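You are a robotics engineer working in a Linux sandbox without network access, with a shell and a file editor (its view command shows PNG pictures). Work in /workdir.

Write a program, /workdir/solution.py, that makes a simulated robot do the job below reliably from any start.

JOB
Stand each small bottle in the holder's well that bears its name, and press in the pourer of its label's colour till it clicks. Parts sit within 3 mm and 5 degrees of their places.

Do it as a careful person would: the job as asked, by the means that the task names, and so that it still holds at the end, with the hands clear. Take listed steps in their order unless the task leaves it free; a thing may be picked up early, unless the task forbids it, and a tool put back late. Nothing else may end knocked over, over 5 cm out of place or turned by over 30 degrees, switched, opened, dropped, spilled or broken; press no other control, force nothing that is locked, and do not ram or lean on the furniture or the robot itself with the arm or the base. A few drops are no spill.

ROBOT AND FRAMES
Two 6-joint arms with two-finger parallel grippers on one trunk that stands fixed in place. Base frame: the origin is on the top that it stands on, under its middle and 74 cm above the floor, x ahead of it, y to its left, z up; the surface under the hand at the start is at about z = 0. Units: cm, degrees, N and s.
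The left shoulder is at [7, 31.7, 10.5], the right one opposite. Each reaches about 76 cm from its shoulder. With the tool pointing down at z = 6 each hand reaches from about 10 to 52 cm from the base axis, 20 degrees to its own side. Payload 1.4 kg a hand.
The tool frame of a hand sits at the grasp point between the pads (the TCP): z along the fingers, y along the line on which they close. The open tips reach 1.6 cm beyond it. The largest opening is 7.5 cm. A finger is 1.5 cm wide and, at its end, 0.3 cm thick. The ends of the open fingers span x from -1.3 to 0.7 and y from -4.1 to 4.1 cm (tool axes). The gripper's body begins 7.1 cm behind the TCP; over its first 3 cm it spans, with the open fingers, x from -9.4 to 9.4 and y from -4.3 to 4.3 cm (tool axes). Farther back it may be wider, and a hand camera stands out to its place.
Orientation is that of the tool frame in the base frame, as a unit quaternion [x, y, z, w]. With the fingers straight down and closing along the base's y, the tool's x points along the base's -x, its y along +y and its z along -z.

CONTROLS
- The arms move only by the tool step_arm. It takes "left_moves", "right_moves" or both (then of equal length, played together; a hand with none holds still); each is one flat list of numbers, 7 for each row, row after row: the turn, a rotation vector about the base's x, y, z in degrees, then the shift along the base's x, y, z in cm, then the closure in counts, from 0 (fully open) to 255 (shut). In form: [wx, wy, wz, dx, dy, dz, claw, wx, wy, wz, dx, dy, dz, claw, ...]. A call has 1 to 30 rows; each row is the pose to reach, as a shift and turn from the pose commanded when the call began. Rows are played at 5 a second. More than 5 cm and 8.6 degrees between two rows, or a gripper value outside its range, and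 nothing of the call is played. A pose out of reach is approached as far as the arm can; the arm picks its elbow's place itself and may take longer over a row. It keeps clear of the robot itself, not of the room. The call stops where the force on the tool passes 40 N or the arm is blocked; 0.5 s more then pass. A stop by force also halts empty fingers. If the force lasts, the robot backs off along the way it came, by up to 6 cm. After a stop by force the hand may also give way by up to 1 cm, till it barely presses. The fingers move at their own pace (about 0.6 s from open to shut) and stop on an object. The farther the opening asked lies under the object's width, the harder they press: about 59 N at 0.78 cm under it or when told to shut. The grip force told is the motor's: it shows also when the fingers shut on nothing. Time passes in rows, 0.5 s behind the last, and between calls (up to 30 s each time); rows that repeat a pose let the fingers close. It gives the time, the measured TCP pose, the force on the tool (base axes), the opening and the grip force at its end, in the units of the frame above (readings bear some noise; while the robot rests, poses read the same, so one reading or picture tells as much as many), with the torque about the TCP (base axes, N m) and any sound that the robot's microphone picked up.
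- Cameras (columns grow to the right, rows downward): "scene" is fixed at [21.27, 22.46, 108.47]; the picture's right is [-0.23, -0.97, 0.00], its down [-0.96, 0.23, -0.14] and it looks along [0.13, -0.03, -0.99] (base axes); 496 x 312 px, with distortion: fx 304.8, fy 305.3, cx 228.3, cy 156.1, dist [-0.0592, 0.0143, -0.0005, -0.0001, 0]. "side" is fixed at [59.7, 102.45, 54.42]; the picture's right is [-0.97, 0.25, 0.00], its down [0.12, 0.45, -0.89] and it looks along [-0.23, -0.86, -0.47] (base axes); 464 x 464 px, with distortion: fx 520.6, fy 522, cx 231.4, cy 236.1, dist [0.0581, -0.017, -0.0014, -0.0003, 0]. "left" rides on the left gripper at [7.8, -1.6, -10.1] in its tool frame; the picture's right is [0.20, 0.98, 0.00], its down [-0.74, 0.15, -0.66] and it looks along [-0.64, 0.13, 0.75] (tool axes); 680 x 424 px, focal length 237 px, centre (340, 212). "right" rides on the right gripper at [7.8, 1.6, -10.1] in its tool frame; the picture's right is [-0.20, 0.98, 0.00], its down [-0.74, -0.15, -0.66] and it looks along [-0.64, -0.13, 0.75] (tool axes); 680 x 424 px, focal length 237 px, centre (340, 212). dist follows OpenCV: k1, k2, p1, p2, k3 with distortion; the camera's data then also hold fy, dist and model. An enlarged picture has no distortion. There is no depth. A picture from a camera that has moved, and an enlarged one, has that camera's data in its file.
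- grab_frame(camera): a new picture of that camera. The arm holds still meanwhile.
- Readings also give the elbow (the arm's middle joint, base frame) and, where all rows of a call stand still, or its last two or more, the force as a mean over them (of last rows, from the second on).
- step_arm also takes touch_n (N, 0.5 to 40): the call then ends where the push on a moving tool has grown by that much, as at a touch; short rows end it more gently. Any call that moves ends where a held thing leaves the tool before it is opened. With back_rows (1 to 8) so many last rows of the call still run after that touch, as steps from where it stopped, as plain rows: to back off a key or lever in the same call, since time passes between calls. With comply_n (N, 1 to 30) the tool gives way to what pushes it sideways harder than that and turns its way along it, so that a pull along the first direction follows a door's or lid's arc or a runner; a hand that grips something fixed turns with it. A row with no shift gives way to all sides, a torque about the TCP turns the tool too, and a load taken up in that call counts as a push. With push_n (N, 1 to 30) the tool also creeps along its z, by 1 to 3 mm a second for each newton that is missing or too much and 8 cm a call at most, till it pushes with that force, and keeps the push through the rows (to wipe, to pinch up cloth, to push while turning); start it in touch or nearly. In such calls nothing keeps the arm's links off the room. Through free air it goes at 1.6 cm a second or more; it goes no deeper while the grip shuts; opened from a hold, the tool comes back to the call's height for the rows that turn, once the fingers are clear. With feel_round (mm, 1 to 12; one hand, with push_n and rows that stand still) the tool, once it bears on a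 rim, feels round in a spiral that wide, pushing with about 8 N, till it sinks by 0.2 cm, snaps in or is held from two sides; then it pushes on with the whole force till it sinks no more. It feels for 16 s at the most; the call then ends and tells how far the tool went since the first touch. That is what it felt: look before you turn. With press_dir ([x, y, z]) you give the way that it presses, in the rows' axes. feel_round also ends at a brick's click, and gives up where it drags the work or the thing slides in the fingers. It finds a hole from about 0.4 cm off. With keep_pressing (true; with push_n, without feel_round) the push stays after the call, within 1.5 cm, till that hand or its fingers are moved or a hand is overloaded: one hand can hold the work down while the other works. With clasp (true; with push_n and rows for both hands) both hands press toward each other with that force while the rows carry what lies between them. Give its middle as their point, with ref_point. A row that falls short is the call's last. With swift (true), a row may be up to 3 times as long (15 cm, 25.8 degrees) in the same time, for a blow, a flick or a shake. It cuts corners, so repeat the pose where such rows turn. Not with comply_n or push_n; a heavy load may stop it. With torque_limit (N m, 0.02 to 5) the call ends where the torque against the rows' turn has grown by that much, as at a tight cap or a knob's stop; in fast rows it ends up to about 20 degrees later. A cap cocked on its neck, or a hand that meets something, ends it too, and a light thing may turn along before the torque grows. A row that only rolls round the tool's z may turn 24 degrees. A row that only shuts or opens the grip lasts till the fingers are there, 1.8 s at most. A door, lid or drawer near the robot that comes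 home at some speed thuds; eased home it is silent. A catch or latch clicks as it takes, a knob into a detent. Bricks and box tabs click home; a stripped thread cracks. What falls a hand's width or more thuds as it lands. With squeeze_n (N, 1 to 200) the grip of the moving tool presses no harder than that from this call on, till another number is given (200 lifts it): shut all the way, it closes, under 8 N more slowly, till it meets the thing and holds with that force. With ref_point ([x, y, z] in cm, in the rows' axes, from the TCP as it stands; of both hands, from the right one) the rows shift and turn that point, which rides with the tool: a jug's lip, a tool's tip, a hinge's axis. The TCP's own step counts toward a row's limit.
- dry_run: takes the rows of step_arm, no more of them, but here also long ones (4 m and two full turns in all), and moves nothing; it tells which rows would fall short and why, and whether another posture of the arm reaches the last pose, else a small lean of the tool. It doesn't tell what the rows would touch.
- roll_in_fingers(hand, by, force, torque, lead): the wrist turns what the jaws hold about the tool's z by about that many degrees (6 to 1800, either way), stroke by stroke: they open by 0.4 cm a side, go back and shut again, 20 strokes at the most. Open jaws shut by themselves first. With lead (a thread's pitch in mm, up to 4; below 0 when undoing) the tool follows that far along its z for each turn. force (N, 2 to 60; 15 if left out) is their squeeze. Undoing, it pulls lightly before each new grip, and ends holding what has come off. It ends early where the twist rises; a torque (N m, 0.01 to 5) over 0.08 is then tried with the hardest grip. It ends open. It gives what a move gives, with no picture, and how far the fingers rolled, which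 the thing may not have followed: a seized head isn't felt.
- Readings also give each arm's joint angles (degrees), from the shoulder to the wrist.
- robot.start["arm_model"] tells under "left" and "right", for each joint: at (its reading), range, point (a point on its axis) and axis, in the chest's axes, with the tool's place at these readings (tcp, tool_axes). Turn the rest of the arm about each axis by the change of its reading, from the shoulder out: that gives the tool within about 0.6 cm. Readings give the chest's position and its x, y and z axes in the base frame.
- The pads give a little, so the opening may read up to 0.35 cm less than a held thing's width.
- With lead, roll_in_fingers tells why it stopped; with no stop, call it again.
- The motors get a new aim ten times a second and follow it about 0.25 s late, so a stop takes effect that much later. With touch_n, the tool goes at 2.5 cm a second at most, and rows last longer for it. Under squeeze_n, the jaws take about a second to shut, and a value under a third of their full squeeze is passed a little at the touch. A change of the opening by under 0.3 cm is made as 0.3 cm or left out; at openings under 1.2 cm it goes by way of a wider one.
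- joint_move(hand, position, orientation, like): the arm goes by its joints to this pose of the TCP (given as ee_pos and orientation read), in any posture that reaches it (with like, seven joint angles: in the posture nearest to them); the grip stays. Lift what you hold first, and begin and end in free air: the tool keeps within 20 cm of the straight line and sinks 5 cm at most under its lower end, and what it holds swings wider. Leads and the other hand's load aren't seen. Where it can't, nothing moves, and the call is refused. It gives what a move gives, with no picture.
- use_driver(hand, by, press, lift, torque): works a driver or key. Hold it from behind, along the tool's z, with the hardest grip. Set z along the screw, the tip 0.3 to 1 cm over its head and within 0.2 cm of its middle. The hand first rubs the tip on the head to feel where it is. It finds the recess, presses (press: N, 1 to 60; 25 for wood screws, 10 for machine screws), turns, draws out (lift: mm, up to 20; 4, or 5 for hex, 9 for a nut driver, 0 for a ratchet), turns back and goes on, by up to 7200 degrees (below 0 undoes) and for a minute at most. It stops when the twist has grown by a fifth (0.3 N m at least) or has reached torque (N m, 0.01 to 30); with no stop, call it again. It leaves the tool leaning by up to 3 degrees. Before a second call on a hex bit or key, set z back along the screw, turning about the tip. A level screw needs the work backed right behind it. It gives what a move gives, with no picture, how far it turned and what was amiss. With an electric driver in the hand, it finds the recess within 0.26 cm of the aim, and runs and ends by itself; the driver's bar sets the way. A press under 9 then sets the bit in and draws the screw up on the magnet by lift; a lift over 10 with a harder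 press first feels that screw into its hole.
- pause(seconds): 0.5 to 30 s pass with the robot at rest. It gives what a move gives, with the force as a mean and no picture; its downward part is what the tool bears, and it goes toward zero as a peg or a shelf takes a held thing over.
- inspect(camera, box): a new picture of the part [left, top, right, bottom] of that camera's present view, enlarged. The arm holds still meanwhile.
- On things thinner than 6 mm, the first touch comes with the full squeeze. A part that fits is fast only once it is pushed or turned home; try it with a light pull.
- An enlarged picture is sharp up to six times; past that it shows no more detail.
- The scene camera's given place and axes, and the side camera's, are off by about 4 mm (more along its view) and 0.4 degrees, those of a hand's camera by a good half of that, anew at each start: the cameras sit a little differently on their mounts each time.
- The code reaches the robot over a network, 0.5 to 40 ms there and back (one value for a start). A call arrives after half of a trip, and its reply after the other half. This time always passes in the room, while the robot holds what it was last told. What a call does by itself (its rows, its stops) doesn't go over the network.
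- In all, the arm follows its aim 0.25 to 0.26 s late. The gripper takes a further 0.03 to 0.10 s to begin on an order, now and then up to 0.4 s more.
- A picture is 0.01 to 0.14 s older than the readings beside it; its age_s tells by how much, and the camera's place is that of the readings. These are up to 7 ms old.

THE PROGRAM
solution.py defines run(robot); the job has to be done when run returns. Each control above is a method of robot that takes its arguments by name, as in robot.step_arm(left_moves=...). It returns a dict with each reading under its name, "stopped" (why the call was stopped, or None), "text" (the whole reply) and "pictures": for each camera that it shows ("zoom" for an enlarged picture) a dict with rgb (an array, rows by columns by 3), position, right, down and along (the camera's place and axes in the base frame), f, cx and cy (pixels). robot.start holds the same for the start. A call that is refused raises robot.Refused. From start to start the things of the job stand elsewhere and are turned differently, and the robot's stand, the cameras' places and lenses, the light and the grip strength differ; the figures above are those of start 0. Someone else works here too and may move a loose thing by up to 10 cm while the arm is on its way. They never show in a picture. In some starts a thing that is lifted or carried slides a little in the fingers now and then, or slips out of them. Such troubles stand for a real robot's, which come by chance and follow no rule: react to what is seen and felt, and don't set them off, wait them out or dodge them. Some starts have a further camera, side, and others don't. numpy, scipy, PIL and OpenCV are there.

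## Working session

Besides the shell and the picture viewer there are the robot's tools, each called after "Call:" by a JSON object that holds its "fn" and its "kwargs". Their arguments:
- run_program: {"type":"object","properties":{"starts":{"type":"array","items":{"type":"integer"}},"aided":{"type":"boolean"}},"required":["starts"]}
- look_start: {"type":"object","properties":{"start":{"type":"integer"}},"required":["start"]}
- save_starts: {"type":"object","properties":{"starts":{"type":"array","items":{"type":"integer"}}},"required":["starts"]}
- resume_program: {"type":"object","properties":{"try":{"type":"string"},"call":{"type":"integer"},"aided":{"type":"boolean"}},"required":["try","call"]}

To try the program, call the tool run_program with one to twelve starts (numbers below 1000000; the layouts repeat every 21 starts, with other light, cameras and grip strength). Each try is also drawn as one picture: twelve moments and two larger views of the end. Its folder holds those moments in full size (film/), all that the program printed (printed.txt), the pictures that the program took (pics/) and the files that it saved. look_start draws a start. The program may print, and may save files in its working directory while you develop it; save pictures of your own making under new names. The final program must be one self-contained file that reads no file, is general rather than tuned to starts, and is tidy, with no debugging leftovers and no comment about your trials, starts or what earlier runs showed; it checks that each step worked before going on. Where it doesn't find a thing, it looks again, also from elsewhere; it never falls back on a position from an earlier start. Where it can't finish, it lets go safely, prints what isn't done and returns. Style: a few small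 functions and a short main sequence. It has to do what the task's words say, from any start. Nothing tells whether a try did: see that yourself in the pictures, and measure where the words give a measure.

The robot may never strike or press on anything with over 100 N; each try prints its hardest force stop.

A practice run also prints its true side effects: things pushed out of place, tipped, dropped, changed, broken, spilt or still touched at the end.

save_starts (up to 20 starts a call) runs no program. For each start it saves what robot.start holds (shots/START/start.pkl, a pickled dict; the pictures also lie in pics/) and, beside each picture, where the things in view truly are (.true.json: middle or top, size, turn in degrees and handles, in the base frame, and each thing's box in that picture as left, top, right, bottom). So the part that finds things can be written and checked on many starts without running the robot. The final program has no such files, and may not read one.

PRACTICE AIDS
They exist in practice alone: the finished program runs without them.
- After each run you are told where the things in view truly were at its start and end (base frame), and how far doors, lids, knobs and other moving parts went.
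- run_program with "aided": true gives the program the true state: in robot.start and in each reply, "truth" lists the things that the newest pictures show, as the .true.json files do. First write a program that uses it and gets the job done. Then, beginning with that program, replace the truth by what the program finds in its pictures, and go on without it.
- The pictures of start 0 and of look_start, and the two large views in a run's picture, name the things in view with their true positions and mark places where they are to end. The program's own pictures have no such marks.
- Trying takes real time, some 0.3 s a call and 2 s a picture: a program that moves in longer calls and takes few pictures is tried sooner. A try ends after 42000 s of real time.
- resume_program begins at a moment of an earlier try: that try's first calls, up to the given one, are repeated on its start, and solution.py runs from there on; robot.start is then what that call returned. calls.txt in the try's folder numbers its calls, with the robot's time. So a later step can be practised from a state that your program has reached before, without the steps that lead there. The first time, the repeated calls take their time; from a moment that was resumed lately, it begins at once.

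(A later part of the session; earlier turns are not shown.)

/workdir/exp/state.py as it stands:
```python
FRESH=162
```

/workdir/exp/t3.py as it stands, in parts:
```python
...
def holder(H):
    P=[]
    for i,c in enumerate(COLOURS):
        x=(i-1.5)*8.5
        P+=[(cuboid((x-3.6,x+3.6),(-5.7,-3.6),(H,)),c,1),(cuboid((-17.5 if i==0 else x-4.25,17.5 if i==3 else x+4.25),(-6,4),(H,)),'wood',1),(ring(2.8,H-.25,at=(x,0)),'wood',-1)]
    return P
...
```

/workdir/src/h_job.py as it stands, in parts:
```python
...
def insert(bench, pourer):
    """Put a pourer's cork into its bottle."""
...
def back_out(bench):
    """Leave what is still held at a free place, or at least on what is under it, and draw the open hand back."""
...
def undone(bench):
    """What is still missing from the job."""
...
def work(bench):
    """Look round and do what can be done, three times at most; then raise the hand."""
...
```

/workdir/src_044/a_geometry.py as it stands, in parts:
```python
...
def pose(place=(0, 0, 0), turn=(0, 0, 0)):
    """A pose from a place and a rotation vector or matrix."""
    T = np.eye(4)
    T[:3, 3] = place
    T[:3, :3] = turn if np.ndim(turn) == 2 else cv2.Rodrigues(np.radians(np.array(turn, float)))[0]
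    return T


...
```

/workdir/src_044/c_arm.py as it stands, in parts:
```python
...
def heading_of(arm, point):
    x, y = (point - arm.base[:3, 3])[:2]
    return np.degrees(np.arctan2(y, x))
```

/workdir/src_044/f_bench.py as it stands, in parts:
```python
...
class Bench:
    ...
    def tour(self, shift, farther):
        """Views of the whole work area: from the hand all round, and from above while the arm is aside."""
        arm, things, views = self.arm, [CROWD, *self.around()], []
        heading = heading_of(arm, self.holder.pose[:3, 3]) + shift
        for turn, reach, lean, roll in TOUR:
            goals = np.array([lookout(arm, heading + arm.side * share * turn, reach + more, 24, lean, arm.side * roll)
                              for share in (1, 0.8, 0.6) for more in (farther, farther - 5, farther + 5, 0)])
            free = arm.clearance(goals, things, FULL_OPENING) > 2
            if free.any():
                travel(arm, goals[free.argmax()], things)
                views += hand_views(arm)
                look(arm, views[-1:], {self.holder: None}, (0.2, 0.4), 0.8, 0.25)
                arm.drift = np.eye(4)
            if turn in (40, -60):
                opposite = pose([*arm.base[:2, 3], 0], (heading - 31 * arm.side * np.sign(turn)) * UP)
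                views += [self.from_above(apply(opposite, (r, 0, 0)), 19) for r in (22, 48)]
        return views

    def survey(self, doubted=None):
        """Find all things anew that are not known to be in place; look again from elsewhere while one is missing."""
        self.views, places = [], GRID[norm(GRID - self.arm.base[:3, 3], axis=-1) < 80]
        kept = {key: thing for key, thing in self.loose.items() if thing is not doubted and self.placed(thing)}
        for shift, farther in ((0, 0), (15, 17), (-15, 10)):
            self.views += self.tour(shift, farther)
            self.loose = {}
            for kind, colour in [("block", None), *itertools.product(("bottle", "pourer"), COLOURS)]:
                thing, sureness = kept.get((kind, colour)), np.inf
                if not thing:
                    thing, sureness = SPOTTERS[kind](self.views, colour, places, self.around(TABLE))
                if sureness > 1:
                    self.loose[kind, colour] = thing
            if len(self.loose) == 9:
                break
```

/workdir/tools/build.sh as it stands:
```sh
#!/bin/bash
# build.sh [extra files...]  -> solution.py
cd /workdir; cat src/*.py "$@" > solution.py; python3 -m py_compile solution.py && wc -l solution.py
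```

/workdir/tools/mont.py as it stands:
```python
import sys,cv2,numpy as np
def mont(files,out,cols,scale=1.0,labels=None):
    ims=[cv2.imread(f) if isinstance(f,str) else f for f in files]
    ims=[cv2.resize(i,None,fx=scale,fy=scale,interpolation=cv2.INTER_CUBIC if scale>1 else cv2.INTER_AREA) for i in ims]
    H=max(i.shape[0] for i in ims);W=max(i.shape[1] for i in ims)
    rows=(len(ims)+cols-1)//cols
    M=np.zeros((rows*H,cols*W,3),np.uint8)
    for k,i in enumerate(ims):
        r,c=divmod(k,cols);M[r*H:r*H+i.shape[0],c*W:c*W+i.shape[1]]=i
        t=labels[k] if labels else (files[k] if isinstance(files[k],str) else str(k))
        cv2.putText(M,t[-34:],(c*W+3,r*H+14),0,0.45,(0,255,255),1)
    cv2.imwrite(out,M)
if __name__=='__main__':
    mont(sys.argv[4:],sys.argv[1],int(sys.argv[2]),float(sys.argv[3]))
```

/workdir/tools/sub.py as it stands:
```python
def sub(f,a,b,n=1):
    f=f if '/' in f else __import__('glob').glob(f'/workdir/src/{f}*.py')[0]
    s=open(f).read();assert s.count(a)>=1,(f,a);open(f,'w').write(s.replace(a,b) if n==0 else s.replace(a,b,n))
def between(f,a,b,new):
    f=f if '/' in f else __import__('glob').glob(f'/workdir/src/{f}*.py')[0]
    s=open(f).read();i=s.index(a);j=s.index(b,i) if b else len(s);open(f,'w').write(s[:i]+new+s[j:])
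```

Call:
{"fn": "run_program", "kwargs": {"starts": [174,176,177,178,179,180,181,182,183,184,185,186], "aided": true}}

```text
start 174: the program ran to its end; ended at 813 s after 600 calls; force stops 0; side effects: none; picture: runs/050_start174/film.png
truly, at the start (base frame, cm): spiced rum bottle middle [38.4, -3.9, 5.9], turned -27.0 degrees; peach syrup bottle middle [21.1, -31.4, 5.9], turned 154.0 degrees; basil syrup bottle middle [61.9, -34.4, 5.9], turned -52.0 degrees; cacao syrup bottle middle [56.6, -46.0, 5.9], turned -107.0 degrees; blue pourer middle [28.7, -44.0, 1.5], turned 28.0 degrees; orange pourer middle [43.3, -11.8, 1.5], turned 25.0 degrees; green pourer middle [14.7, -16.5, 1.5], turned 14.0 degrees; red pourer middle [29.5, -7.6, 3.1], turned -38.0 degrees; pourer block middle [31.1, -25.5, 1.4], turned -45.0 degrees; leaflet middle [55.4, 9.1, 13.3], turned -51.0 degrees
truly, at the end (base frame, cm): spiced rum bottle middle [30.9, -7.6, 6.9], turned -27.0 degrees; peach syrup bottle middle [36.9, -13.6, 6.9], turned 179.0 degrees; basil syrup bottle middle [43.0, -19.7, 6.9], turned -10.0 degrees; cacao syrup bottle middle [49.0, -25.7, 6.9], turned -105.0 degrees; blue pourer middle [30.9, -7.5, 14.8], turned 140.0 degrees; orange pourer middle [36.9, -13.6, 14.8], turned 95.0 degrees; green pourer middle [43.0, -19.6, 14.8], turned 158.0 degrees; red pourer middle [48.9, -25.7, 14.8], turned -153.0 degrees; pourer block middle [31.1, -25.5, 1.4], turned -45.0 degrees

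start 176: the program ran to its end; ended at 893 s after 756 calls; force stops 0; side effects: none; picture: runs/050_start176/film.png
truly, at the start (base frame, cm): spiced rum bottle middle [28.6, 9.2, 5.9], turned -154.0 degrees; peach syrup bottle middle [14.0, -7.0, 5.9], turned 62.0 degrees; basil syrup bottle middle [50.7, -20.7, 5.9], turned -147.0 degrees; cacao syrup bottle middle [59.1, -33.0, 5.9], turned -139.0 degrees; blue pourer middle [13.2, -21.7, 1.5], turned -129.0 degrees; orange pourer middle [42.6, -17.0, 1.5], turned -161.0 degrees; green pourer middle [16.2, -40.1, 1.5], turned -139.0 degrees; red pourer middle [31.6, -6.7, 1.5], turned 10.0 degrees; pourer block middle [27.6, -29.0, 1.4], turned -45.0 degrees; leaflet middle [61.8, -4.0, 13.3], turned -56.0 degrees
truly, at the end (base frame, cm): spiced rum bottle middle [27.5, -11.2, 6.9], turned -167.0 degrees; peach syrup bottle middle [33.4, -17.1, 6.9], turned -19.0 degrees; basil syrup bottle middle [39.5, -23.2, 6.9], turned -168.0 degrees; cacao syrup bottle middle [45.5, -29.2, 6.9], turned -146.0 degrees; blue pourer middle [27.5, -11.1, 14.8], turned 42.0 degrees; orange pourer middle [33.4, -17.0, 14.8], turned 76.0 degrees; green pourer middle [39.5, -23.2, 14.8], turned -6.0 degrees; red pourer middle [45.5, -29.2, 14.8], turned 10.0 degrees; pourer block middle [27.6, -29.0, 1.4], turned -45.0 degrees
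Setback: the green pourer is not where it was.

start 177: the program ran to its end; ended at 866 s after 606 calls; force stops 0; side effects: none; picture: runs/050_start177/film.png
truly, at the start (base frame, cm): spiced rum bottle middle [10.3, -11.0, 5.9], turned -21.0 degrees; peach syrup bottle middle [10.7, 4.5, 5.9], turned 133.0 degrees; basil syrup bottle middle [29.3, -51.9, 5.9], turned -134.0 degrees; cacao syrup bottle middle [49.4, -20.6, 5.9], turned 121.0 degrees; blue pourer middle [48.8, -39.3, 1.5], turned -24.0 degrees; orange pourer middle [25.1, 2.7, 1.5], turned -127.0 degrees; green pourer middle [36.8, -7.4, 1.5], turned 35.0 degrees; red pourer middle [17.9, -36.9, 1.5], turned 163.0 degrees; pourer block middle [24.0, -25.5, 1.4], turned -45.0 degrees; leaflet middle [58.2, -8.3, 13.3], turned -45.0 degrees
truly, at the end (base frame, cm): spiced rum bottle middle [23.9, -7.6, 6.9], turned -13.0 degrees; peach syrup bottle middle [29.8, -13.6, 6.9], turned 51.0 degrees; basil syrup bottle middle [35.8, -19.6, 6.9], turned -110.0 degrees; cacao syrup bottle middle [41.8, -25.6, 6.9], turned 71.0 degrees; blue pourer middle [23.9, -7.6, 14.8], turned 23.0 degrees; orange pourer middle [29.8, -13.6, 14.8], turned 5.0 degrees; green pourer middle [35.9, -19.6, 14.8], turned 19.0 degrees; red pourer middle [41.8, -25.6, 14.8], turned 89.0 degrees; pourer block middle [24.0, -25.5, 1.4], turned -45.0 degrees; leaflet middle [58.2, -8.3, 13.3], turned -45.0 degrees

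start 178: the program ran to its end; ended at 927 s after 657 calls; force stops 0; side effects: none; picture: runs/050_start178/film.png
truly, at the start (base frame, cm): spiced rum bottle middle [20.4, 13.8, 5.9], turned -57.0 degrees; peach syrup bottle middle [15.6, -20.8, 5.9], turned -127.0 degrees; basil syrup bottle middle [63.1, -20.7, 5.9], turned -149.0 degrees; cacao syrup bottle middle [54.0, -17.4, 5.9], turned -35.0 degrees; blue pourer middle [39.2, -16.1, 5.0], turned 89.0 degrees; orange pourer middle [32.7, 0.5, 1.5], turned -163.0 degrees; green pourer middle [25.8, -13.3, 1.5], turned 38.0 degrees; red pourer middle [43.7, -37.9, 1.5], turned 125.0 degrees; pourer block middle [27.6, -21.9, 1.4], turned -45.0 degrees; leaflet middle [58.5, 7.6, 13.3], turned -47.0 degrees
truly, at the end (base frame, cm): spiced rum bottle middle [27.4, -4.0, 6.9], turned -77.0 degrees; peach syrup bottle middle [33.5, -10.1, 6.9], turned -138.0 degrees; basil syrup bottle middle [39.4, -16.2, 6.9], turned -105.0 degrees; cacao syrup bottle middle [45.4, -22.0, 6.9], turned -78.0 degrees; blue pourer middle [27.4, -4.0, 14.8], turned 65.0 degrees; orange pourer middle [33.4, -10.0, 14.8], turned 134.0 degrees; green pourer middle [39.4, -16.1, 14.8], turned 45.0 degrees; red pourer middle [45.4, -22.0, 14.8], turned 149.0 degrees; pourer block middle [27.6, -21.9, 1.4], turned -45.0 degrees

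start 179: the program ran to its end; ended at 918 s after 705 calls; force stops 0; side effects: none; picture: runs/050_start179/film.png
truly, at the start (base frame, cm): spiced rum bottle middle [18.4, 13.6, 5.9], turned -168.0 degrees; peach syrup bottle middle [35.6, 1.8, 5.9], turned 30.0 degrees; basil syrup bottle middle [57.2, -17.8, 5.9], turned -129.0 degrees; cacao syrup bottle middle [59.5, -48.4, 5.9], turned -54.0 degrees; blue pourer middle [46.5, -8.1, 1.5], turned 92.0 degrees; orange pourer middle [36.5, -41.1, 1.5], turned -155.0 degrees; green pourer middle [25.2, -32.0, 1.5], turned 160.0 degrees; red pourer middle [19.2, -8.6, 1.5], turned 5.0 degrees; pourer block middle [31.1, -25.5, 1.4], turned -45.0 degrees; leaflet middle [63.2, 1.3, 13.3], turned -39.0 degrees
truly, at the end (base frame, cm): spiced rum bottle middle [31.0, -7.7, 6.9], turned 162.0 degrees; peach syrup bottle middle [37.0, -13.7, 6.9], turned -20.0 degrees; basil syrup bottle middle [43.0, -19.7, 6.9], turned -158.0 degrees; cacao syrup bottle middle [48.9, -25.6, 6.9], turned 19.0 degrees; blue pourer middle [31.0, -7.6, 14.8], turned 28.0 degrees; orange pourer middle [37.0, -13.6, 14.8], turned 59.0 degrees; green pourer middle [43.0, -19.6, 14.8], turned 113.0 degrees; red pourer middle [49.0, -25.6, 14.8], turned 18.0 degrees; pourer block middle [31.1, -25.5, 1.4], turned -45.0 degrees
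Setback: the arm was stopped: stopped in row 6 (right hand): the held thing left the tool; the commanded pose is now the measured one.

start 180: the program ran to its end; ended at 876 s after 613 calls; force stops 0; side effects: none; picture: runs/050_start180/film.png
truly, at the start (base frame, cm): spiced rum bottle middle [11.8, 3.4, 5.9], turned 132.0 degrees; peach syrup bottle middle [27.0, 14.9, 5.9], turned 109.0 degrees; basil syrup bottle middle [33.6, 5.8, 5.9], turned 129.0 degrees; cacao syrup bottle middle [33.0, -31.6, 5.9], turned -174.0 degrees; blue pourer middle [35.6, -12.0, 5.0], turned 163.0 degrees; orange pourer middle [48.2, -16.2, 1.5], turned 31.0 degrees; green pourer middle [49.7, -30.3, 1.5], turned 130.0 degrees; red pourer middle [11.1, -7.5, 1.5], turned 128.0 degrees; pourer block middle [24.0, -18.4, 1.4], turned -45.0 degrees; leaflet middle [57.5, 6.5, 13.3], turned -54.0 degrees
truly, at the end (base frame, cm): spiced rum bottle middle [23.9, -0.6, 6.9], turned 124.0 degrees; peach syrup bottle middle [29.9, -6.5, 6.9], turned 37.0 degrees; basil syrup bottle middle [35.9, -12.5, 6.9], turned 107.0 degrees; cacao syrup bottle middle [41.8, -18.6, 6.9], turned 175.0 degrees; blue pourer middle [23.9, -0.5, 14.8], turned 84.0 degrees; orange pourer middle [29.9, -6.5, 14.8], turned 69.0 degrees; green pourer middle [35.9, -12.5, 14.8], turned 171.0 degrees; red pourer middle [41.8, -18.5, 14.8], turned 128.0 degrees; pourer block middle [24.0, -18.4, 1.4], turned -45.0 degrees

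start 181: the program ran to its end; ended at 1170 s after 817 calls; force stops 0; side effects: none; picture: runs/050_start181/film.png
truly, at the start (base frame, cm): spiced rum bottle middle [15.4, 10.7, 5.9], turned -142.0 degrees; peach syrup bottle middle [33.9, -1.6, 5.9], turned -90.0 degrees; basil syrup bottle middle [57.7, -32.3, 5.9], turned 91.0 degrees; cacao syrup bottle middle [16.7, -36.7, 5.9], turned 74.0 degrees; blue pourer middle [42.5, -13.0, 1.5], turned -101.0 degrees; orange pourer middle [14.5, -9.6, 1.5], turned 44.0 degrees; green pourer middle [34.6, -38.8, 1.5], turned -170.0 degrees; red pourer middle [25.0, 8.9, 1.5], turned -47.0 degrees; pourer block middle [20.5, -21.9, 1.4], turned -45.0 degrees; leaflet middle [54.3, 3.9, 13.3], turned -47.0 degrees
truly, at the end (base frame, cm): spiced rum bottle middle [20.4, -4.0, 6.9], turned -170.0 degrees; peach syrup bottle middle [26.3, -10.0, 6.9], turned -138.0 degrees; basil syrup bottle middle [32.4, -16.0, 6.9], turned 76.0 degrees; cacao syrup bottle middle [38.3, -22.1, 6.9], turned 134.0 degrees; blue pourer middle [20.4, -4.0, 14.8], turned 2.0 degrees; orange pourer middle [26.3, -10.0, 14.8], turned 27.0 degrees; green pourer middle [32.4, -16.0, 14.8], turned 96.0 degrees; red pourer middle [35.9, -70.4, 1.5], turned -177.0 degrees; pourer block middle [20.5, -21.9, 1.4], turned -45.0 degrees
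Setback: the blue bottle or its place is not seen.
Setback: the arm was stopped: stopped in row 11 (right hand): the held thing left the tool; the commanded pose is now the measured one.
Not done: the red pourer has not clicked into its bottle.

start 182: the program ran to its end; ended at 989 s after 637 calls; force stops 0; side effects: none; picture: runs/050_start182/film.png
truly, at the start (base frame, cm): spiced rum bottle middle [17.6, 4.6, 5.9], turned 28.0 degrees; peach syrup bottle middle [20.6, -8.7, 5.9], turned 40.0 degrees; basil syrup bottle middle [24.4, -38.6, 5.9], turned 151.0 degrees; cacao syrup bottle middle [60.3, -46.9, 5.9], turned -70.0 degrees; blue pourer middle [39.0, -1.7, 1.5], turned 41.0 degrees; orange pourer middle [36.6, -24.9, 1.5], turned -146.0 degrees; green pourer middle [60.7, -30.1, 1.5], turned 141.0 degrees; red pourer middle [48.2, -12.6, 1.5], turned 62.0 degrees; pourer block middle [31.1, -25.5, 1.4], turned -45.0 degrees; leaflet middle [53.4, 6.8, 13.3], turned -51.0 degrees
truly, at the end (base frame, cm): spiced rum bottle middle [31.0, -7.7, 6.9], turned -3.0 degrees; peach syrup bottle middle [36.9, -13.5, 6.9], turned -4.0 degrees; basil syrup bottle middle [43.0, -19.7, 6.9], turned -167.0 degrees; cacao syrup bottle middle [48.9, -25.7, 6.9], turned 3.0 degrees; blue pourer middle [31.0, -7.6, 14.8], turned 127.0 degrees; orange pourer middle [36.9, -13.5, 14.8], turned 49.0 degrees; green pourer middle [43.0, -19.6, 14.8], turned 22.0 degrees; red pourer middle [48.9, -25.7, 14.8], turned -45.0 degrees; pourer block middle [31.1, -25.5, 1.4], turned -45.0 degrees
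Setback: the arm was stopped: stopped in row 5 (right hand): the held thing left the tool; the commanded pose is now the measured one.

start 183: the program ran to its end; ended at 897 s after 631 calls; force stops 0; side effects: none; picture: runs/050_start183/film.png
truly, at the start (base frame, cm): spiced rum bottle middle [31.5, 5.8, 5.9], turned 54.0 degrees; peach syrup bottle middle [17.0, -13.3, 5.9], turned 1.0 degrees; basil syrup bottle middle [42.4, -36.7, 5.9], turned 92.0 degrees; cacao syrup bottle middle [52.5, -46.7, 5.9], turned -160.0 degrees; blue pourer middle [51.0, -14.9, 1.5], turned -99.0 degrees; orange pourer middle [14.5, 1.7, 1.5], turned -179.0 degrees; green pourer middle [15.5, -21.9, 1.5], turned 44.0 degrees; red pourer middle [38.1, -1.1, 1.5], turned -162.0 degrees; pourer block middle [31.1, -25.5, 1.4], turned -45.0 degrees; leaflet middle [57.2, 3.2, 13.3], turned -43.0 degrees
truly, at the end (base frame, cm): spiced rum bottle middle [30.9, -7.6, 6.9], turned 46.0 degrees; peach syrup bottle middle [36.9, -13.6, 6.9], turned -42.0 degrees; basil syrup bottle middle [42.9, -19.6, 6.9], turned 92.0 degrees; cacao syrup bottle middle [48.9, -25.6, 6.9], turned -169.0 degrees; blue pourer middle [30.9, -7.6, 14.8], turned 50.0 degrees; orange pourer middle [36.9, -13.5, 14.8], turned 135.0 degrees; green pourer middle [42.9, -19.5, 14.8], turned 114.0 degrees; red pourer middle [48.9, -25.5, 14.8], turned 65.0 degrees; pourer block middle [31.1, -25.5, 1.4], turned -45.0 degrees
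Setback: the blue pourer is not where it was.

start 184: the program ran to its end; ended at 1031 s after 820 calls; force stops 0; side effects: none; picture: runs/050_start184/film.png
truly, at the start (base frame, cm): spiced rum bottle middle [32.5, 4.7, 5.9], turned 33.0 degrees; peach syrup bottle middle [9.7, -10.0, 5.9], turned -39.0 degrees; basil syrup bottle middle [51.6, -12.0, 5.9], turned 25.0 degrees; cacao syrup bottle middle [48.2, -35.7, 5.9], turned -74.0 degrees; blue pourer middle [45.5, -5.6, 1.5], turned -20.0 degrees; orange pourer middle [18.9, 10.0, 1.5], turned 113.0 degrees; green pourer middle [32.4, -27.0, 4.8], turned -147.0 degrees; red pourer middle [38.6, -15.1, 3.0], turned 47.0 degrees; pourer block middle [30.1, -25.8, 1.4], turned -27.0 degrees; leaflet middle [53.7, 11.1, 13.3], turned -42.0 degrees
truly, at the end (base frame, cm): spiced rum bottle middle [27.5, -4.0, 6.9], turned 26.0 degrees; peach syrup bottle middle [33.4, -10.0, 6.9], turned -97.0 degrees; basil syrup bottle middle [39.3, -16.1, 6.9], turned 2.0 degrees; cacao syrup bottle middle [45.4, -22.1, 6.9], turned -78.0 degrees; blue pourer middle [27.5, -4.0, 14.8], turned 37.0 degrees; orange pourer middle [33.4, -10.0, 14.8], turned 93.0 degrees; green pourer middle [39.3, -16.2, 14.8], turned -112.0 degrees; red pourer middle [45.4, -22.1, 14.8], turned 177.0 degrees; pourer block middle [30.2, -25.8, 1.4], turned -27.0 degrees
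Setback: the arm was stopped: stopped in row 7 (right hand): the held thing left the tool; the commanded pose is now the measured one.

start 185: the program ran to its end; ended at 873 s after 581 calls; force stops 0; side effects: none; picture: runs/050_start185/film.png
truly, at the start (base frame, cm): spiced rum bottle middle [20.0, -1.3, 5.9], turned 82.0 degrees; peach syrup bottle middle [18.3, -35.2, 5.9], turned 109.0 degrees; basil syrup bottle middle [49.2, -16.6, 5.9], turned 60.0 degrees; cacao syrup bottle middle [57.2, -40.7, 5.9], turned 60.0 degrees; blue pourer middle [38.6, -47.7, 1.5], turned -151.0 degrees; orange pourer middle [39.6, -22.5, 5.0], turned -79.0 degrees; green pourer middle [34.7, -6.8, 1.5], turned 153.0 degrees; red pourer middle [33.1, -17.2, 5.0], turned 163.0 degrees; leaflet middle [63.2, -2.8, 13.3], turned -49.0 degrees; pourer block middle [27.6, -29.0, 1.4], turned -45.0 degrees
truly, at the end (base frame, cm): spiced rum bottle middle [27.4, -11.2, 6.9], turned 66.0 degrees; peach syrup bottle middle [33.4, -17.2, 6.9], turned 156.0 degrees; basil syrup bottle middle [39.4, -23.2, 6.9], turned 21.0 degrees; cacao syrup bottle middle [45.4, -29.2, 6.9], turned 62.0 degrees; blue pourer middle [27.5, -11.2, 14.8], turned 10.0 degrees; orange pourer middle [33.4, -17.2, 14.8], turned 26.0 degrees; green pourer middle [39.4, -23.1, 14.8], turned 39.0 degrees; red pourer middle [45.3, -29.1, 14.8], turned 172.0 degrees; pourer block middle [27.6, -29.0, 1.4], turned -45.0 degrees

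start 186: the program ran to its end; ended at 1171 s after 776 calls; force stops 1, the hardest at 40 N; side effects: none; picture: runs/050_start186/film.png
truly, at the start (base frame, cm): spiced rum bottle middle [72.9, 29.0, 5.9], turned -26.0 degrees; peach syrup bottle middle [45.9, 37.1, 5.9], turned -69.0 degrees; basil syrup bottle middle [24.4, -4.6, 5.9], turned -151.0 degrees; cacao syrup bottle middle [16.0, 2.0, 5.9], turned -17.0 degrees; blue pourer middle [48.1, 8.3, 1.5], turned -170.0 degrees; orange pourer middle [28.5, 37.0, 1.5], turned 160.0 degrees; green pourer middle [28.1, 15.6, 1.5], turned 109.0 degrees; red pourer middle [38.4, 0.7, 1.5], turned -177.0 degrees; pourer block middle [31.1, 25.5, 1.4], turned -135.0 degrees; leaflet middle [60.2, -2.4, 13.3], turned -134.0 degrees
truly, at the end (base frame, cm): spiced rum bottle middle [49.0, 25.6, 6.9], turned 18.0 degrees; peach syrup bottle middle [43.0, 19.6, 6.9], turned -46.0 degrees; basil syrup bottle middle [37.0, 13.7, 6.9], turned -48.0 degrees; cacao syrup bottle middle [31.0, 7.6, 6.9], turned 68.0 degrees; blue pourer middle [49.0, 25.5, 14.8], turned -36.0 degrees; orange pourer middle [43.0, 19.7, 14.8], turned 71.0 degrees; green pourer middle [37.0, 13.6, 14.8], turned -52.0 degrees; red pourer middle [31.0, 7.6, 14.8], turned -30.0 degrees; pourer block middle [31.1, 25.5, 1.4], turned -135.0 degrees
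Setback: the green pourer is not where it was.
Setback: the arm was stopped: stopped in row 1 (left hand): the force on the tool passed its limit at 40 N (the readings are from after the stop); the commanded pose is now the measured one.
```

```bash
cd /workdir; grep -a "^==\|^!!\|^>> set_aside\|^>> stand\|^>> turn\|^>> insert\|^>> press\|^>> back" runs/050_start181/log.txt | cut -c1-420; echo; grep -a -B14 -A3 "force on the tool passed" runs/050_start186/log.txt | cut -c1-230 | head -40
```

```text
== survey 148s | None block [ 20.2 -21.7  -0. ] 0 | blue bottle [15.6 11.   6. ] 0 | orange bottle [33.9 -1.6  6. ] 0 | green bottle [ 57.3 -32.7   6. ] 0 | red bottle [ 16.2 -36.4   6. ] 0 | blue pourer [ 43.5 -13.3   1.5] 90 | orange pourer [13.5 -8.5  1.5] 89 | green pourer [ 34.3 -40.1   1.5] 90 | red pourer [26.   9.8  1.5] 90
>> set_aside blue pourer
>> set_aside orange pourer
>> set_aside red pourer
>> stand blue bottle
!! line_up the blue bottle or its place is not seen
!! feed the blue bottle or its place is not seen
!! stand the blue bottle or its place is not seen
>> back_out
>> set_aside blue bottle
== survey 68s | None block [ 20.2 -21.7  -0. ] 0 | blue bottle [15.9 12.7  6. ] 0 | orange bottle [33.9 -1.6  6. ] 0 | green bottle [ 57.3 -32.7   6. ] 0 | red bottle [ 16.2 -36.4   6. ] 0 | blue pourer [ 48.4 -39.3   1.5] 90 | orange pourer [ 41.2 -50.3   1.5] 90 | green pourer [ 34.3 -40.1   1.5] 90 | red pourer [ 26.6 -40.8   1.5] 90
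>> stand blue bottle
>> stand orange bottle
>> stand green bottle
>> stand red bottle
>> insert blue pourer
>> press blue pourer
>> insert orange pourer
>> press orange pourer
>> insert green pourer
>> press green pourer
>> insert red pourer
!! bring the arm was stopped: stopped in row 11 (right hand): the held thing left the tool; the commanded pose is now the measured one
!! insert the arm was stopped: stopped in row 11 (right hand): the held thing left the tool; the commanded pose is now the measured one
>> back_out
== survey 95s | None block [ 20.2 -21.7  -0. ] 0 | blue bottle [20.3 -3.8  7. ] 0 | orange bottle [26.2 -9.9  7. ] 0 | green bottle [ 32.2 -16.    7. ] 0 | red bottle [ 38.  -22.2   7. ] 0 | blue pourer [20.4 -3.6 13.5] 0 | orange pourer [ 26.  -10.   13.5] 1 | green pourer [ 32.3 -15.9  13.5] 0
== survey 94s | None block [ 20.2 -21.7  -0. ] 0 | blue bottle [20.3 -3.8  7. ] 0 | orange bottle [26.2 -9.9  7. ] 0 | green bottle [ 32.2 -16.    7. ] 0 | red bottle [ 38.  -22.2   7. ] 0 | blue pourer [20.4 -3.6 13.5] 0 | orange pourer [ 26.  -10.   13.5] 1 | green pourer [ 32.3 -15.9  13.5] 0
== survey 90s | None block [ 20.2 -21.7  -0. ] 0 | blue bottle [20.3 -3.8  7. ] 0 | orange bottle [26.2 -9.9  7. ] 0 | green bottle [ 32.2 -16.    7. ] 0 | red bottle [ 38.  -22.2   7. ] 0 | blue pourer [20.4 -3.6 13.5] 0 | orange pourer [ 26.  -10.   13.5] 1 | green pourer [ 32.3 -15.9  13.5] 0
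== end 1496s 817 calls

<< set_aside 43.0s 
>> set_aside red pourer
saved 174 set_aside
>> take red pourer
>> reach_for red pourer
175 t=275.3 n5 held [38.48  0.86  7.48] aim-q [ 0.25  0.78 -0.72  0.34  0.48 -0.72] F [-2.32  1.78 -1.09] op 1.95 
177 t=282.9 n32 held [37.73  3.7   8.1 ] aim-q [-0.04  1.52 -0.03  0.96  0.49  0.5 ] F [0.2 0.4 0.5] op 1.95 
 look d043 hand [ 0.26  0.13 -0.19  0.39 -0.44  0.43] | h 8.0  | pr [0.66 0.83] [-0.08 -0.08  0.02 -0.16  0.17  0.37]
180 t=287.1 n5 held [37.88  4.36  7.88] aim-q [-0.07  1.23 -0.04  0.54  0.48  0.41] F [-0.81  0.85  0.12] op 2.76 
181 t=289.6 n10 held [38.78  3.84  4.82] aim-q [-0.26  0.83  0.46 -0.57  0.69 -0.58] F [ 0.3 -0.3  0.8] op 2.76 
 look d044 hand [-0.13  0.1  -0.06  0.14  0.37  0.21] | h 9.4  | pr [0.65 0.6 ] [-0.    0.01  0.03 -0.2   0.21 -0.34]
184 t=292.1 n8 held [38.72  3.81  4.84] aim-q [-0.14 -1.39  0.37 -0.35  0.45  0.58] F [ 1.6 -0.4 -0.4] op 2.76 
185 t=294.4 n9 held [38.81  3.89  2.74] aim-q [-0.1   1.55  0.03 -0.42  0.37 -0.75] F [0.9 0.4 1.4] op 2.76 
<< reach_for 24.3s (0.6, 3.7)
186 t=295.2 n5 held [38.98  3.81  2.93] aim-q [0. 0. 0. 0. 0. 0.] F [0.72 1.19 2.89] op 0.39 {'stopped': 'stopped in row 1 (left hand): the force on the tool passed its limit at 40 N (the readings are from after the stop); the com
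!! take the arm was stopped: stopped in row 1 (left hand): the force on the tool passed its limit at 40 N (the readings are from after the stop); the commanded pose is now the measured one
!! set_aside the arm was stopped: stopped in row 1 (left hand): the force on the tool passed its limit at 40 N (the readings are from after the stop); the commanded pose is now the measured one
>> back_out
saved 186 back_out
187 t=296.4 n3 held [38.98  3.8   2.94] aim-q [ 0.01 -0.01 -0.18  0.14 -0.11 -0.06] F [-0.36  0.19 -0.02] op 0.0 {'stops so far': '1, the hardest at 40 N'}
```

View /workdir/runs/050_start181/film.png

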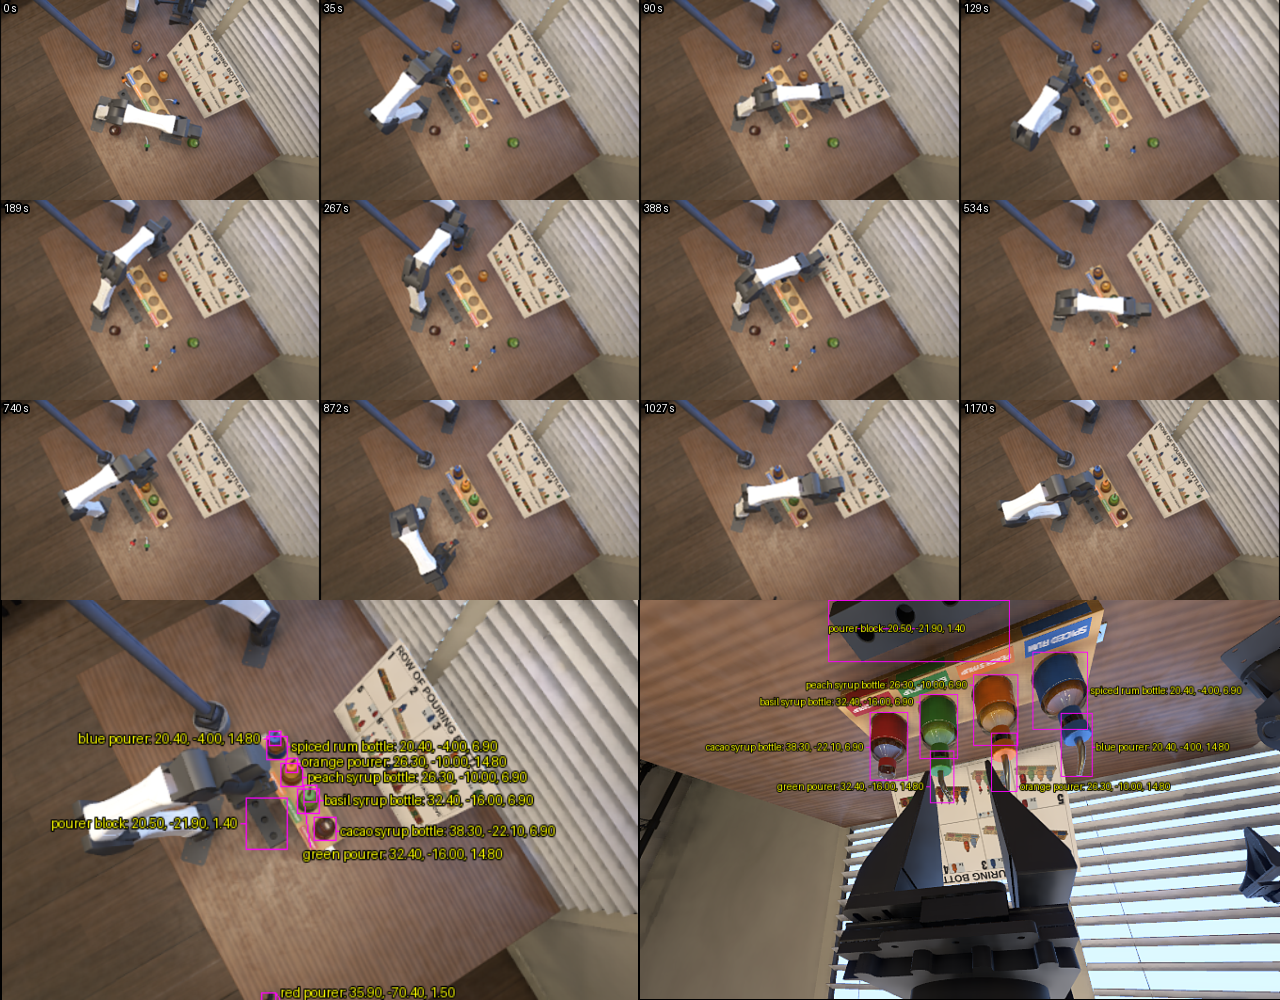

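```bash
cd /workdir; r=runs/050_start186; python3 tools/mont.py v/m.jpg 2 1.0 $r/d043_look_0.jpg $r/d044_look_0.jpg; grep -a -A14 "force on the tool passed" $r/log.txt | cut -c1-200 | sed -n 5,20p; grep -a "^==" $r/log.txt | cut -c1-420;  grep -a -B22 "^!! line_up" runs/050_start181/log.txt | cut -c1-200
```

```text
saved 186 back_out
187 t=296.4 n3 held [38.98  3.8   2.94] aim-q [ 0.01 -0.01 -0.18  0.14 -0.11 -0.06] F [-0.36  0.19 -0.02] op 0.0 {'stops so far': '1, the hardest at 40 N'}
188 t=298.1 n5 held [38.97  3.8   2.94] aim-q [ 0.03 -0.01 -0.19  0.13 -0.14 -0.06] F [-0.45  0.53 -0.01] op 3.51 {'stops so far': '1, the hardest at 40 N'}
189 t=299.8 n6 held [38.52  3.91  5.72] aim-q [-0.15 -1.43 -1.32  0.47 -0.13  0.78] F [ 0.7 -0.2 -0.7] op 3.51 {'stops so far': '1, the hardest at 40 N'}
190 t=301.6 n6 held [38.37  3.79  8.58] aim-q [-0.13  1.24 -1.22  0.56 -0.11  0.59] F [-2.4  2.7 -0.7] op 3.51 {'stops so far': '1, the hardest at 40 N'}
<< back_out 3.6s 
191 t=304.9 n13 held [16.55 11.02 24.33] aim-q [ 0.07 -0.65  0.85  0.16 -0.82  0.57] F [ 1.1 -0.1  1.9] op 3.51 {'stops so far': '1, the hardest at 40 N'}
 look d045 hand [ 0.1   0.15 -0.05  0.31 -0.09  0.23] | h 6.4 
195 t=308.6 n14 held [19.89 13.02 23.74] aim-q [ 0.62  0.67 -1.4  -0.63 -0.15 -1.45] F [-0.5  0.2 -0.6] op 3.51 {'stops so far': '1, the hardest at 40 N'}
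 look d046 hand [-0.16  0.13 -0.15  0.46  0.06  0.32] | h 9.7 
197 t=312.3 n14 held [26.31 22.35 23.82] aim-q [ 0.28 -0.51  0.34 -0.8  -1.04  1.04] F [ 0.4 -0.4  0.2] op 3.51 {'stops so far': '1, the hardest at 40 N'}
 look d047 hand [ 0.1  -0.04  0.03  0.04 -0.23  0.08] | h 9.5 
199 t=314.7 n7 held [27.54 33.84 23.81] aim-q [-0.51  0.94 -1.74 -0.62  0.56 -0.01] F [-1.4 -0.5 -1.7] op 3.51 {'stops so far': '1, the hardest at 40 N'}
== survey 173s | None block [32.7 25.5  0. ] 0 | blue bottle [74.4 29.2  6. ] 0 | orange bottle [47.4 37.1  6. ] 0 | green bottle [26.1 -4.6  6. ] 0 | red bottle [17.7  1.9  6. ] 0 | blue pourer [50.   7.2  1.5] 90 | orange pourer [29.7 35.9  1.6] 90 | green pourer [28.6 15.1  1.5] 90 | red pourer [40.2 -0.4  1.5] 90
== survey 61s | None block [32.7 25.5  0. ] 0 | blue bottle [74.4 29.2  6. ] 0 | orange bottle [47.4 37.1  6. ] 0 | green bottle [26.1 -4.6  6. ] 0 | red bottle [17.7  1.9  6. ] 0 | blue pourer [38.8 46.   1.6] 90 | orange pourer [29.7 35.9  1.6] 90 | green pourer [53.1 48.7  1.5] 90 | red pourer [40.2 -0.5  1.4] 90
== survey 57s | None block [32.7 25.5  0. ] 0 | blue bottle [74.4 29.2  6. ] 0 | orange bottle [47.4 37.1  6. ] 0 | green bottle [26.1 -4.6  6. ] 0 | red bottle [17.7  1.9  6. ] 0 | blue pourer [38.8 46.   1.6] 90 | orange pourer [29.7 35.9  1.6] 90 | green pourer [53.1 48.6  1.5] 90 | red pourer [35.9  1.4  1.4] 90
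== end 1485s 776 calls
>> take blue bottle
>> reach_for blue bottle
149 t=227.2 n5 held [ 26.52 -41.31   7.85] aim-q [-0.15 -0.41 -0.97  0.4   0.08  0.16] F [ 0.28  0.39 -1.1 ] op 7.46 
150 t=233.1 n26 held [14.25  7.51 13.72] aim-q [ 0.23  1.18 -1.58  0.94  0.45 -0.53] F [-0.4 -2.  -2.5] op 7.46 
 look d035 hand [ 0.05 -0.44 -0.22 -0.56 -0.19  0.06] | h 2.2  | bb [0.93 0.68] [ 0.    0.03  0.    0.32  0.08 -0.  ]
155 t=235.2 n5 held [13.74  6.64 13.08] aim-q [ 0.19  1.15 -1.52  0.93  0.43 -0.33] F [-0.14 -2.32 -1.23] op 7.46 
156 t=237.7 n10 held [15.21 10.08  9.01] aim-q [-0.42  0.9  -0.85 -0.95  0.59  0.49] F [-0.6 -2.6 -0.2] op 7.46 
157 t=239.7 n7 held [15.36 10.03  8.84] aim-q [-0.43  0.91  0.62 -0.48 -0.7   0.5 ] F [-0.1  0.5  1.4] op 7.46 
 look d036 hand [-0.11  0.05 -0.01 -0.09  0.15  0.14] | h 0.0  | bb [0.94 0.84] [ 0.18 -0.05  0.    0.15 -0.22 -0.01]
160 t=241.8 n7 held [15.53  9.67  8.67] aim-q [-0.36  0.91  0.46  0.78 -0.58  0.5 ] F [-0.4 -0.7  1. ] op 7.46 
161 t=244.1 n9 held [15.85 10.88  6.72] aim-q [-0.35  1.27  0.29 -0.65 -0.37 -0.77] F [ 0.6  0.  -0.5] op 7.46 
<< reach_for 17.1s (5.4, 0.0)
162 t=245.9 n5 held [15.8  10.89  6.69] aim-q [-0.34  1.21  0.3  -0.66 -0.57 -0.67] F [-1.12 -1.51  2.11] op 5.36 
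163 t=248.6 n11 held [15.84 10.97  3.65] aim-q [-0.23 -1.82 -1.73 -0.55 -0.53 -0.37] F [-0.3 -0.2 -4.4] op 5.36 
<< take 22.0s 
>> bring
164 t=252.2 n11 held [20.11 -2.93  5.79] aim-q [-0.61 -0.3   0.22  0.4  -0.48  0.76] F [-0.7  1.7  1.8] op 5.07 
<< bring 4.2s 
>> feed ('blue', 'orange', 'green', 'red') holder
>> line_up ('blue', 'orange', 'green', 'red') holder
 look d037 hand [-0.25 -0.2  -0.12 -0.23 -0.1   0.42] | h 9.2  | bb [0.17 0.  ] [-0.17  0.15 -0.31 -1.13  0.88  0.62]
 look d038 hand [-0.   -0.   -0.    0.01  0.    0.03] | h 9.2  | bb [0.14 0.  ] [-0.17  0.16 -0.28 -1.28  0.76  0.68]
!! line_up the blue bottle or its place is not seen
```

View /workdir/v/m.jpg

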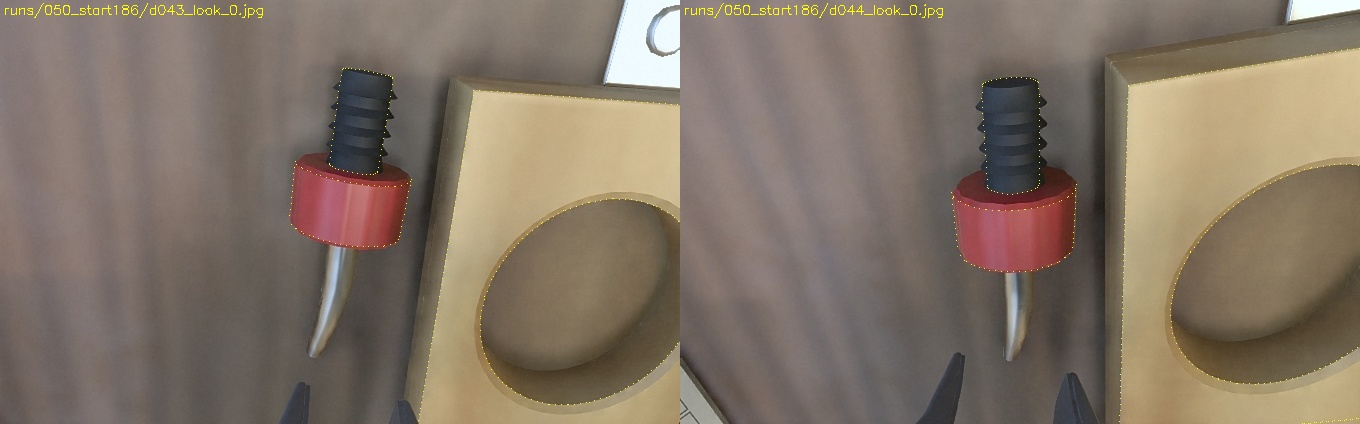

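```bash
cd /workdir; ls tools; cat tools/resume.sh 2>/dev/null; python3 tools/mont.py v/m.jpg 4 0.8 $(for d in runs/050_* runs/045_start16[3468]; do ls $d/pics/*_scene.png | sed -n 2p; done); grep -a "^saved" runs/050_start181/log.txt | tail -3
```

```text
build.sh
embed.py
kin0.py
mont.py
offl.py
replay.py
seg.sh
sub.py
sum.sh
util.py
saved 592 press
saved 616 insert
saved 632 back_out
```

View /workdir/v/m.jpg

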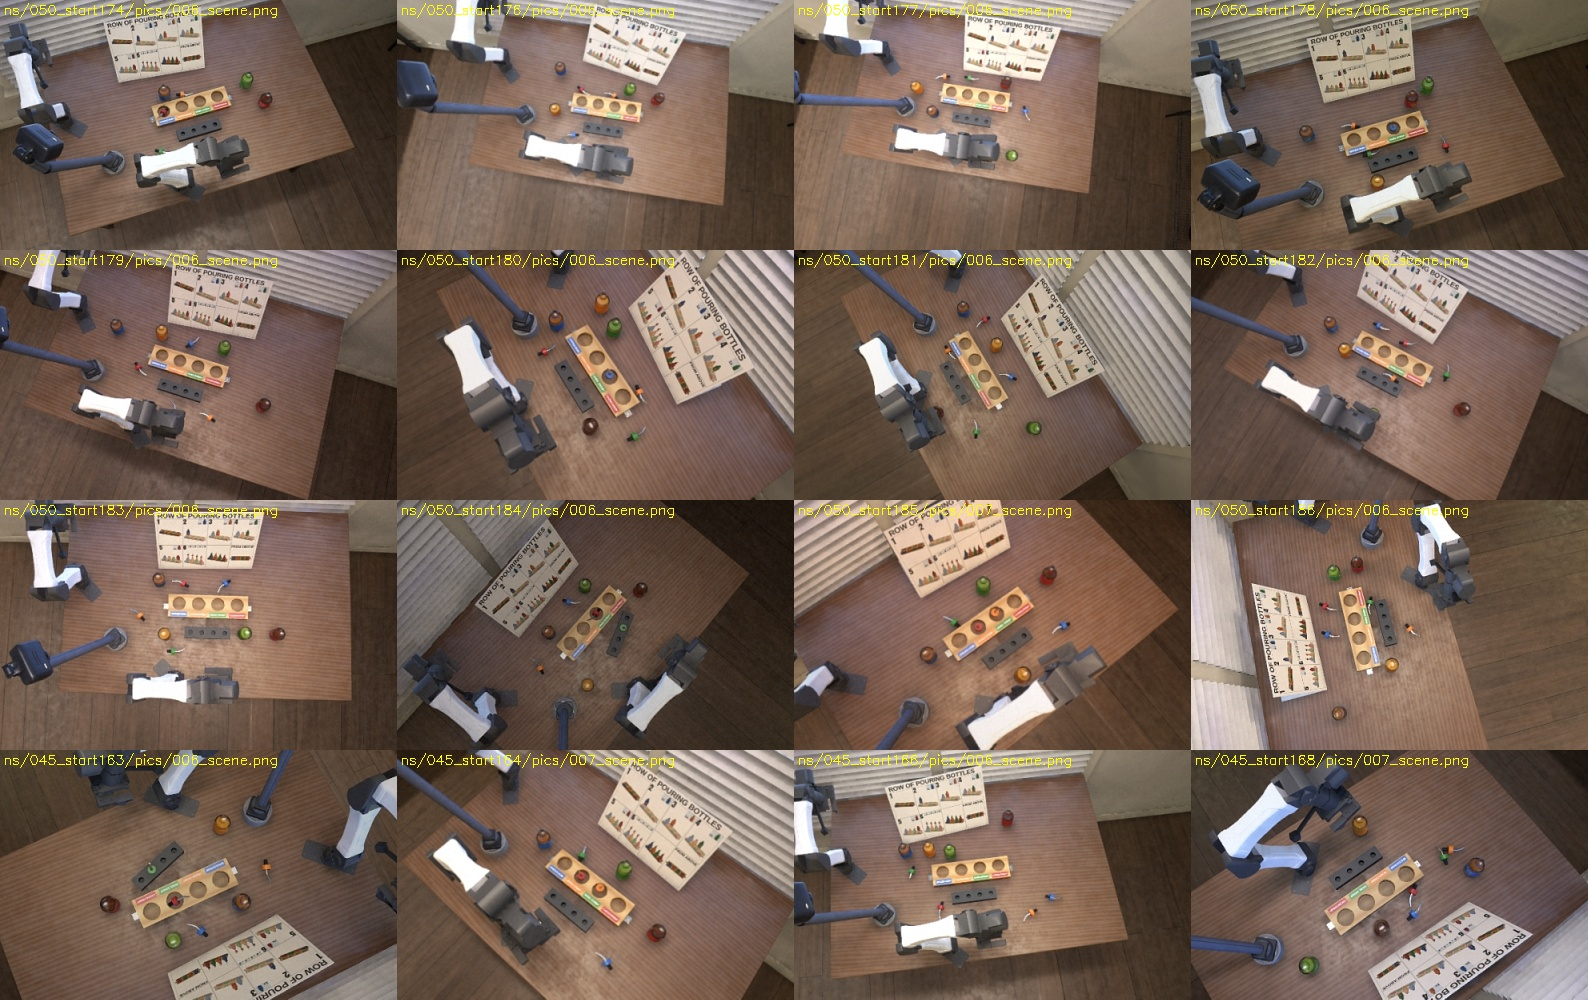

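```bash
cd /workdir; cat tools/embed.py; python3 - <<'E'
import sys;sys.path.insert(0,'tools')
from sub import *
sub('f','in ((0, 0), (15, 17), (-15, 10)):','in ((0, 0), (15, 17), (-15, 10), (-45, 10), (40, 10)):')
sub('f','heading = heading_of(arm, self.holder.pose[:3, 3]) + shift','heading = heading_of(arm, self.holder.pose[:3, 3]) + arm.side * shift')
E
grep -a -A8 "^saved 632" runs/050_start181/log.txt | cut -c1-160
```

```text
import sys,base64,zlib,pickle,re
d=pickle.load(open(sys.argv[1],'rb'));d['rest']['overview']['rgb']=d['rest']['overview']['rgb'][:2,:2]
open('exp/state.py','w').write('import base64,zlib\nRESUME=%s\nSTATE=zlib.decompress(base64.b64decode(%r))\n'%(re.findall(r'state(\d+)',sys.argv[1])[0],base64.b64encode(zlib.compress(pickle.dumps(d)))))
saved 632 back_out
633 t=886.5 n3 held [ 36.08 -49.06  19.27] aim-q [ 0.05  0.12 -0.28  0.03  0.09 -0.15] F [-0.8   0.16 -0.8 ] op 0.0 
634 t=888.6 n5 held [ 36.09 -49.07  19.28] aim-q [ 0.05  0.11 -0.26  0.05  0.09 -0.14] F [-0.83  0.56 -0.8 ] op 3.51 
635 t=890.4 n6 held [ 34.28 -48.52  21.43] aim-q [-0.32 -0.9  -1.06  0.75  0.62  0.41] F [ 1.4  0.4 -0.9] op 3.51 
636 t=891.9 n5 held [ 32.42 -47.91  23.61] aim-q [-0.43 -0.92 -1.03  0.72  0.74  0.66] F [ 1.  -0.1 -1.9] op 3.51 
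<< back_out 4.4s 
637 t=896.5 n19 held [11.12 -8.9  23.68] aim-q [ 0.49 -0.15 -0.73  0.92 -0.59 -0.65] F [1.2 0.3 0.1] op 3.51 
 look d109 hand [ 0.06 -0.09 -0.14 -0.26  0.02  0.08] | h 6.0 
641 t=900.1 n14 held [14.74 -9.8  23.66] aim-q [ 0.1   0.43 -1.    0.72 -0.53  0.97] F [ 0.7 -0.2 -2. ] op 3.51 
```

```bash
cd /workdir; python3 - runs/050_start181/state632.pkl < tools/embed.py; cat >> exp/state.py <<'E'
def resumed(b):
    b.arm.reply['stopped']='left the tool';back_out(b);work(b)
    for lack in undone(b): print('Not done',lack)
E
tools/build.sh exp/dev.py exp/trace.py exp/state.py
```

```text
1648 solution.py
```

Call:
{"fn": "resume_program", "kwargs": {"try": "050_start181", "call": 632, "aided": true}}

```text
start 181: the program ran to its end; ended at 1149 s after 176 calls; force stops 0; side effects: none; picture: runs/051_start181/film.png
truly, at the start (base frame, cm): spiced rum bottle middle [15.4, 10.7, 5.9], turned -142.0 degrees; peach syrup bottle middle [33.9, -1.6, 5.9], turned -90.0 degrees; basil syrup bottle middle [57.7, -32.3, 5.9], turned 91.0 degrees; cacao syrup bottle middle [16.7, -36.7, 5.9], turned 74.0 degrees; blue pourer middle [42.5, -13.0, 1.5], turned -101.0 degrees; orange pourer middle [14.5, -9.6, 1.5], turned 44.0 degrees; green pourer middle [34.6, -38.8, 1.5], turned -170.0 degrees; red pourer middle [25.0, 8.9, 1.5], turned -47.0 degrees; pourer block middle [20.5, -21.9, 1.4], turned -45.0 degrees; leaflet middle [54.3, 3.9, 13.3], turned -47.0 degrees
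truly, at the end (base frame, cm): spiced rum bottle middle [20.4, -4.0, 6.9], turned -170.0 degrees; peach syrup bottle middle [26.3, -10.0, 6.9], turned -138.0 degrees; basil syrup bottle middle [32.4, -16.0, 6.9], turned 76.0 degrees; cacao syrup bottle middle [38.3, -22.1, 6.9], turned 135.0 degrees; blue pourer middle [20.4, -4.0, 14.8], turned 2.0 degrees; orange pourer middle [26.3, -10.0, 14.8], turned 27.0 degrees; green pourer middle [32.4, -16.0, 14.8], turned 96.0 degrees; red pourer middle [38.4, -22.0, 14.8], turned 10.0 degrees; pourer block middle [20.5, -21.9, 1.4], turned -45.0 degrees; leaflet middle [54.3, 3.9, 13.3], turned -47.0 degrees
```

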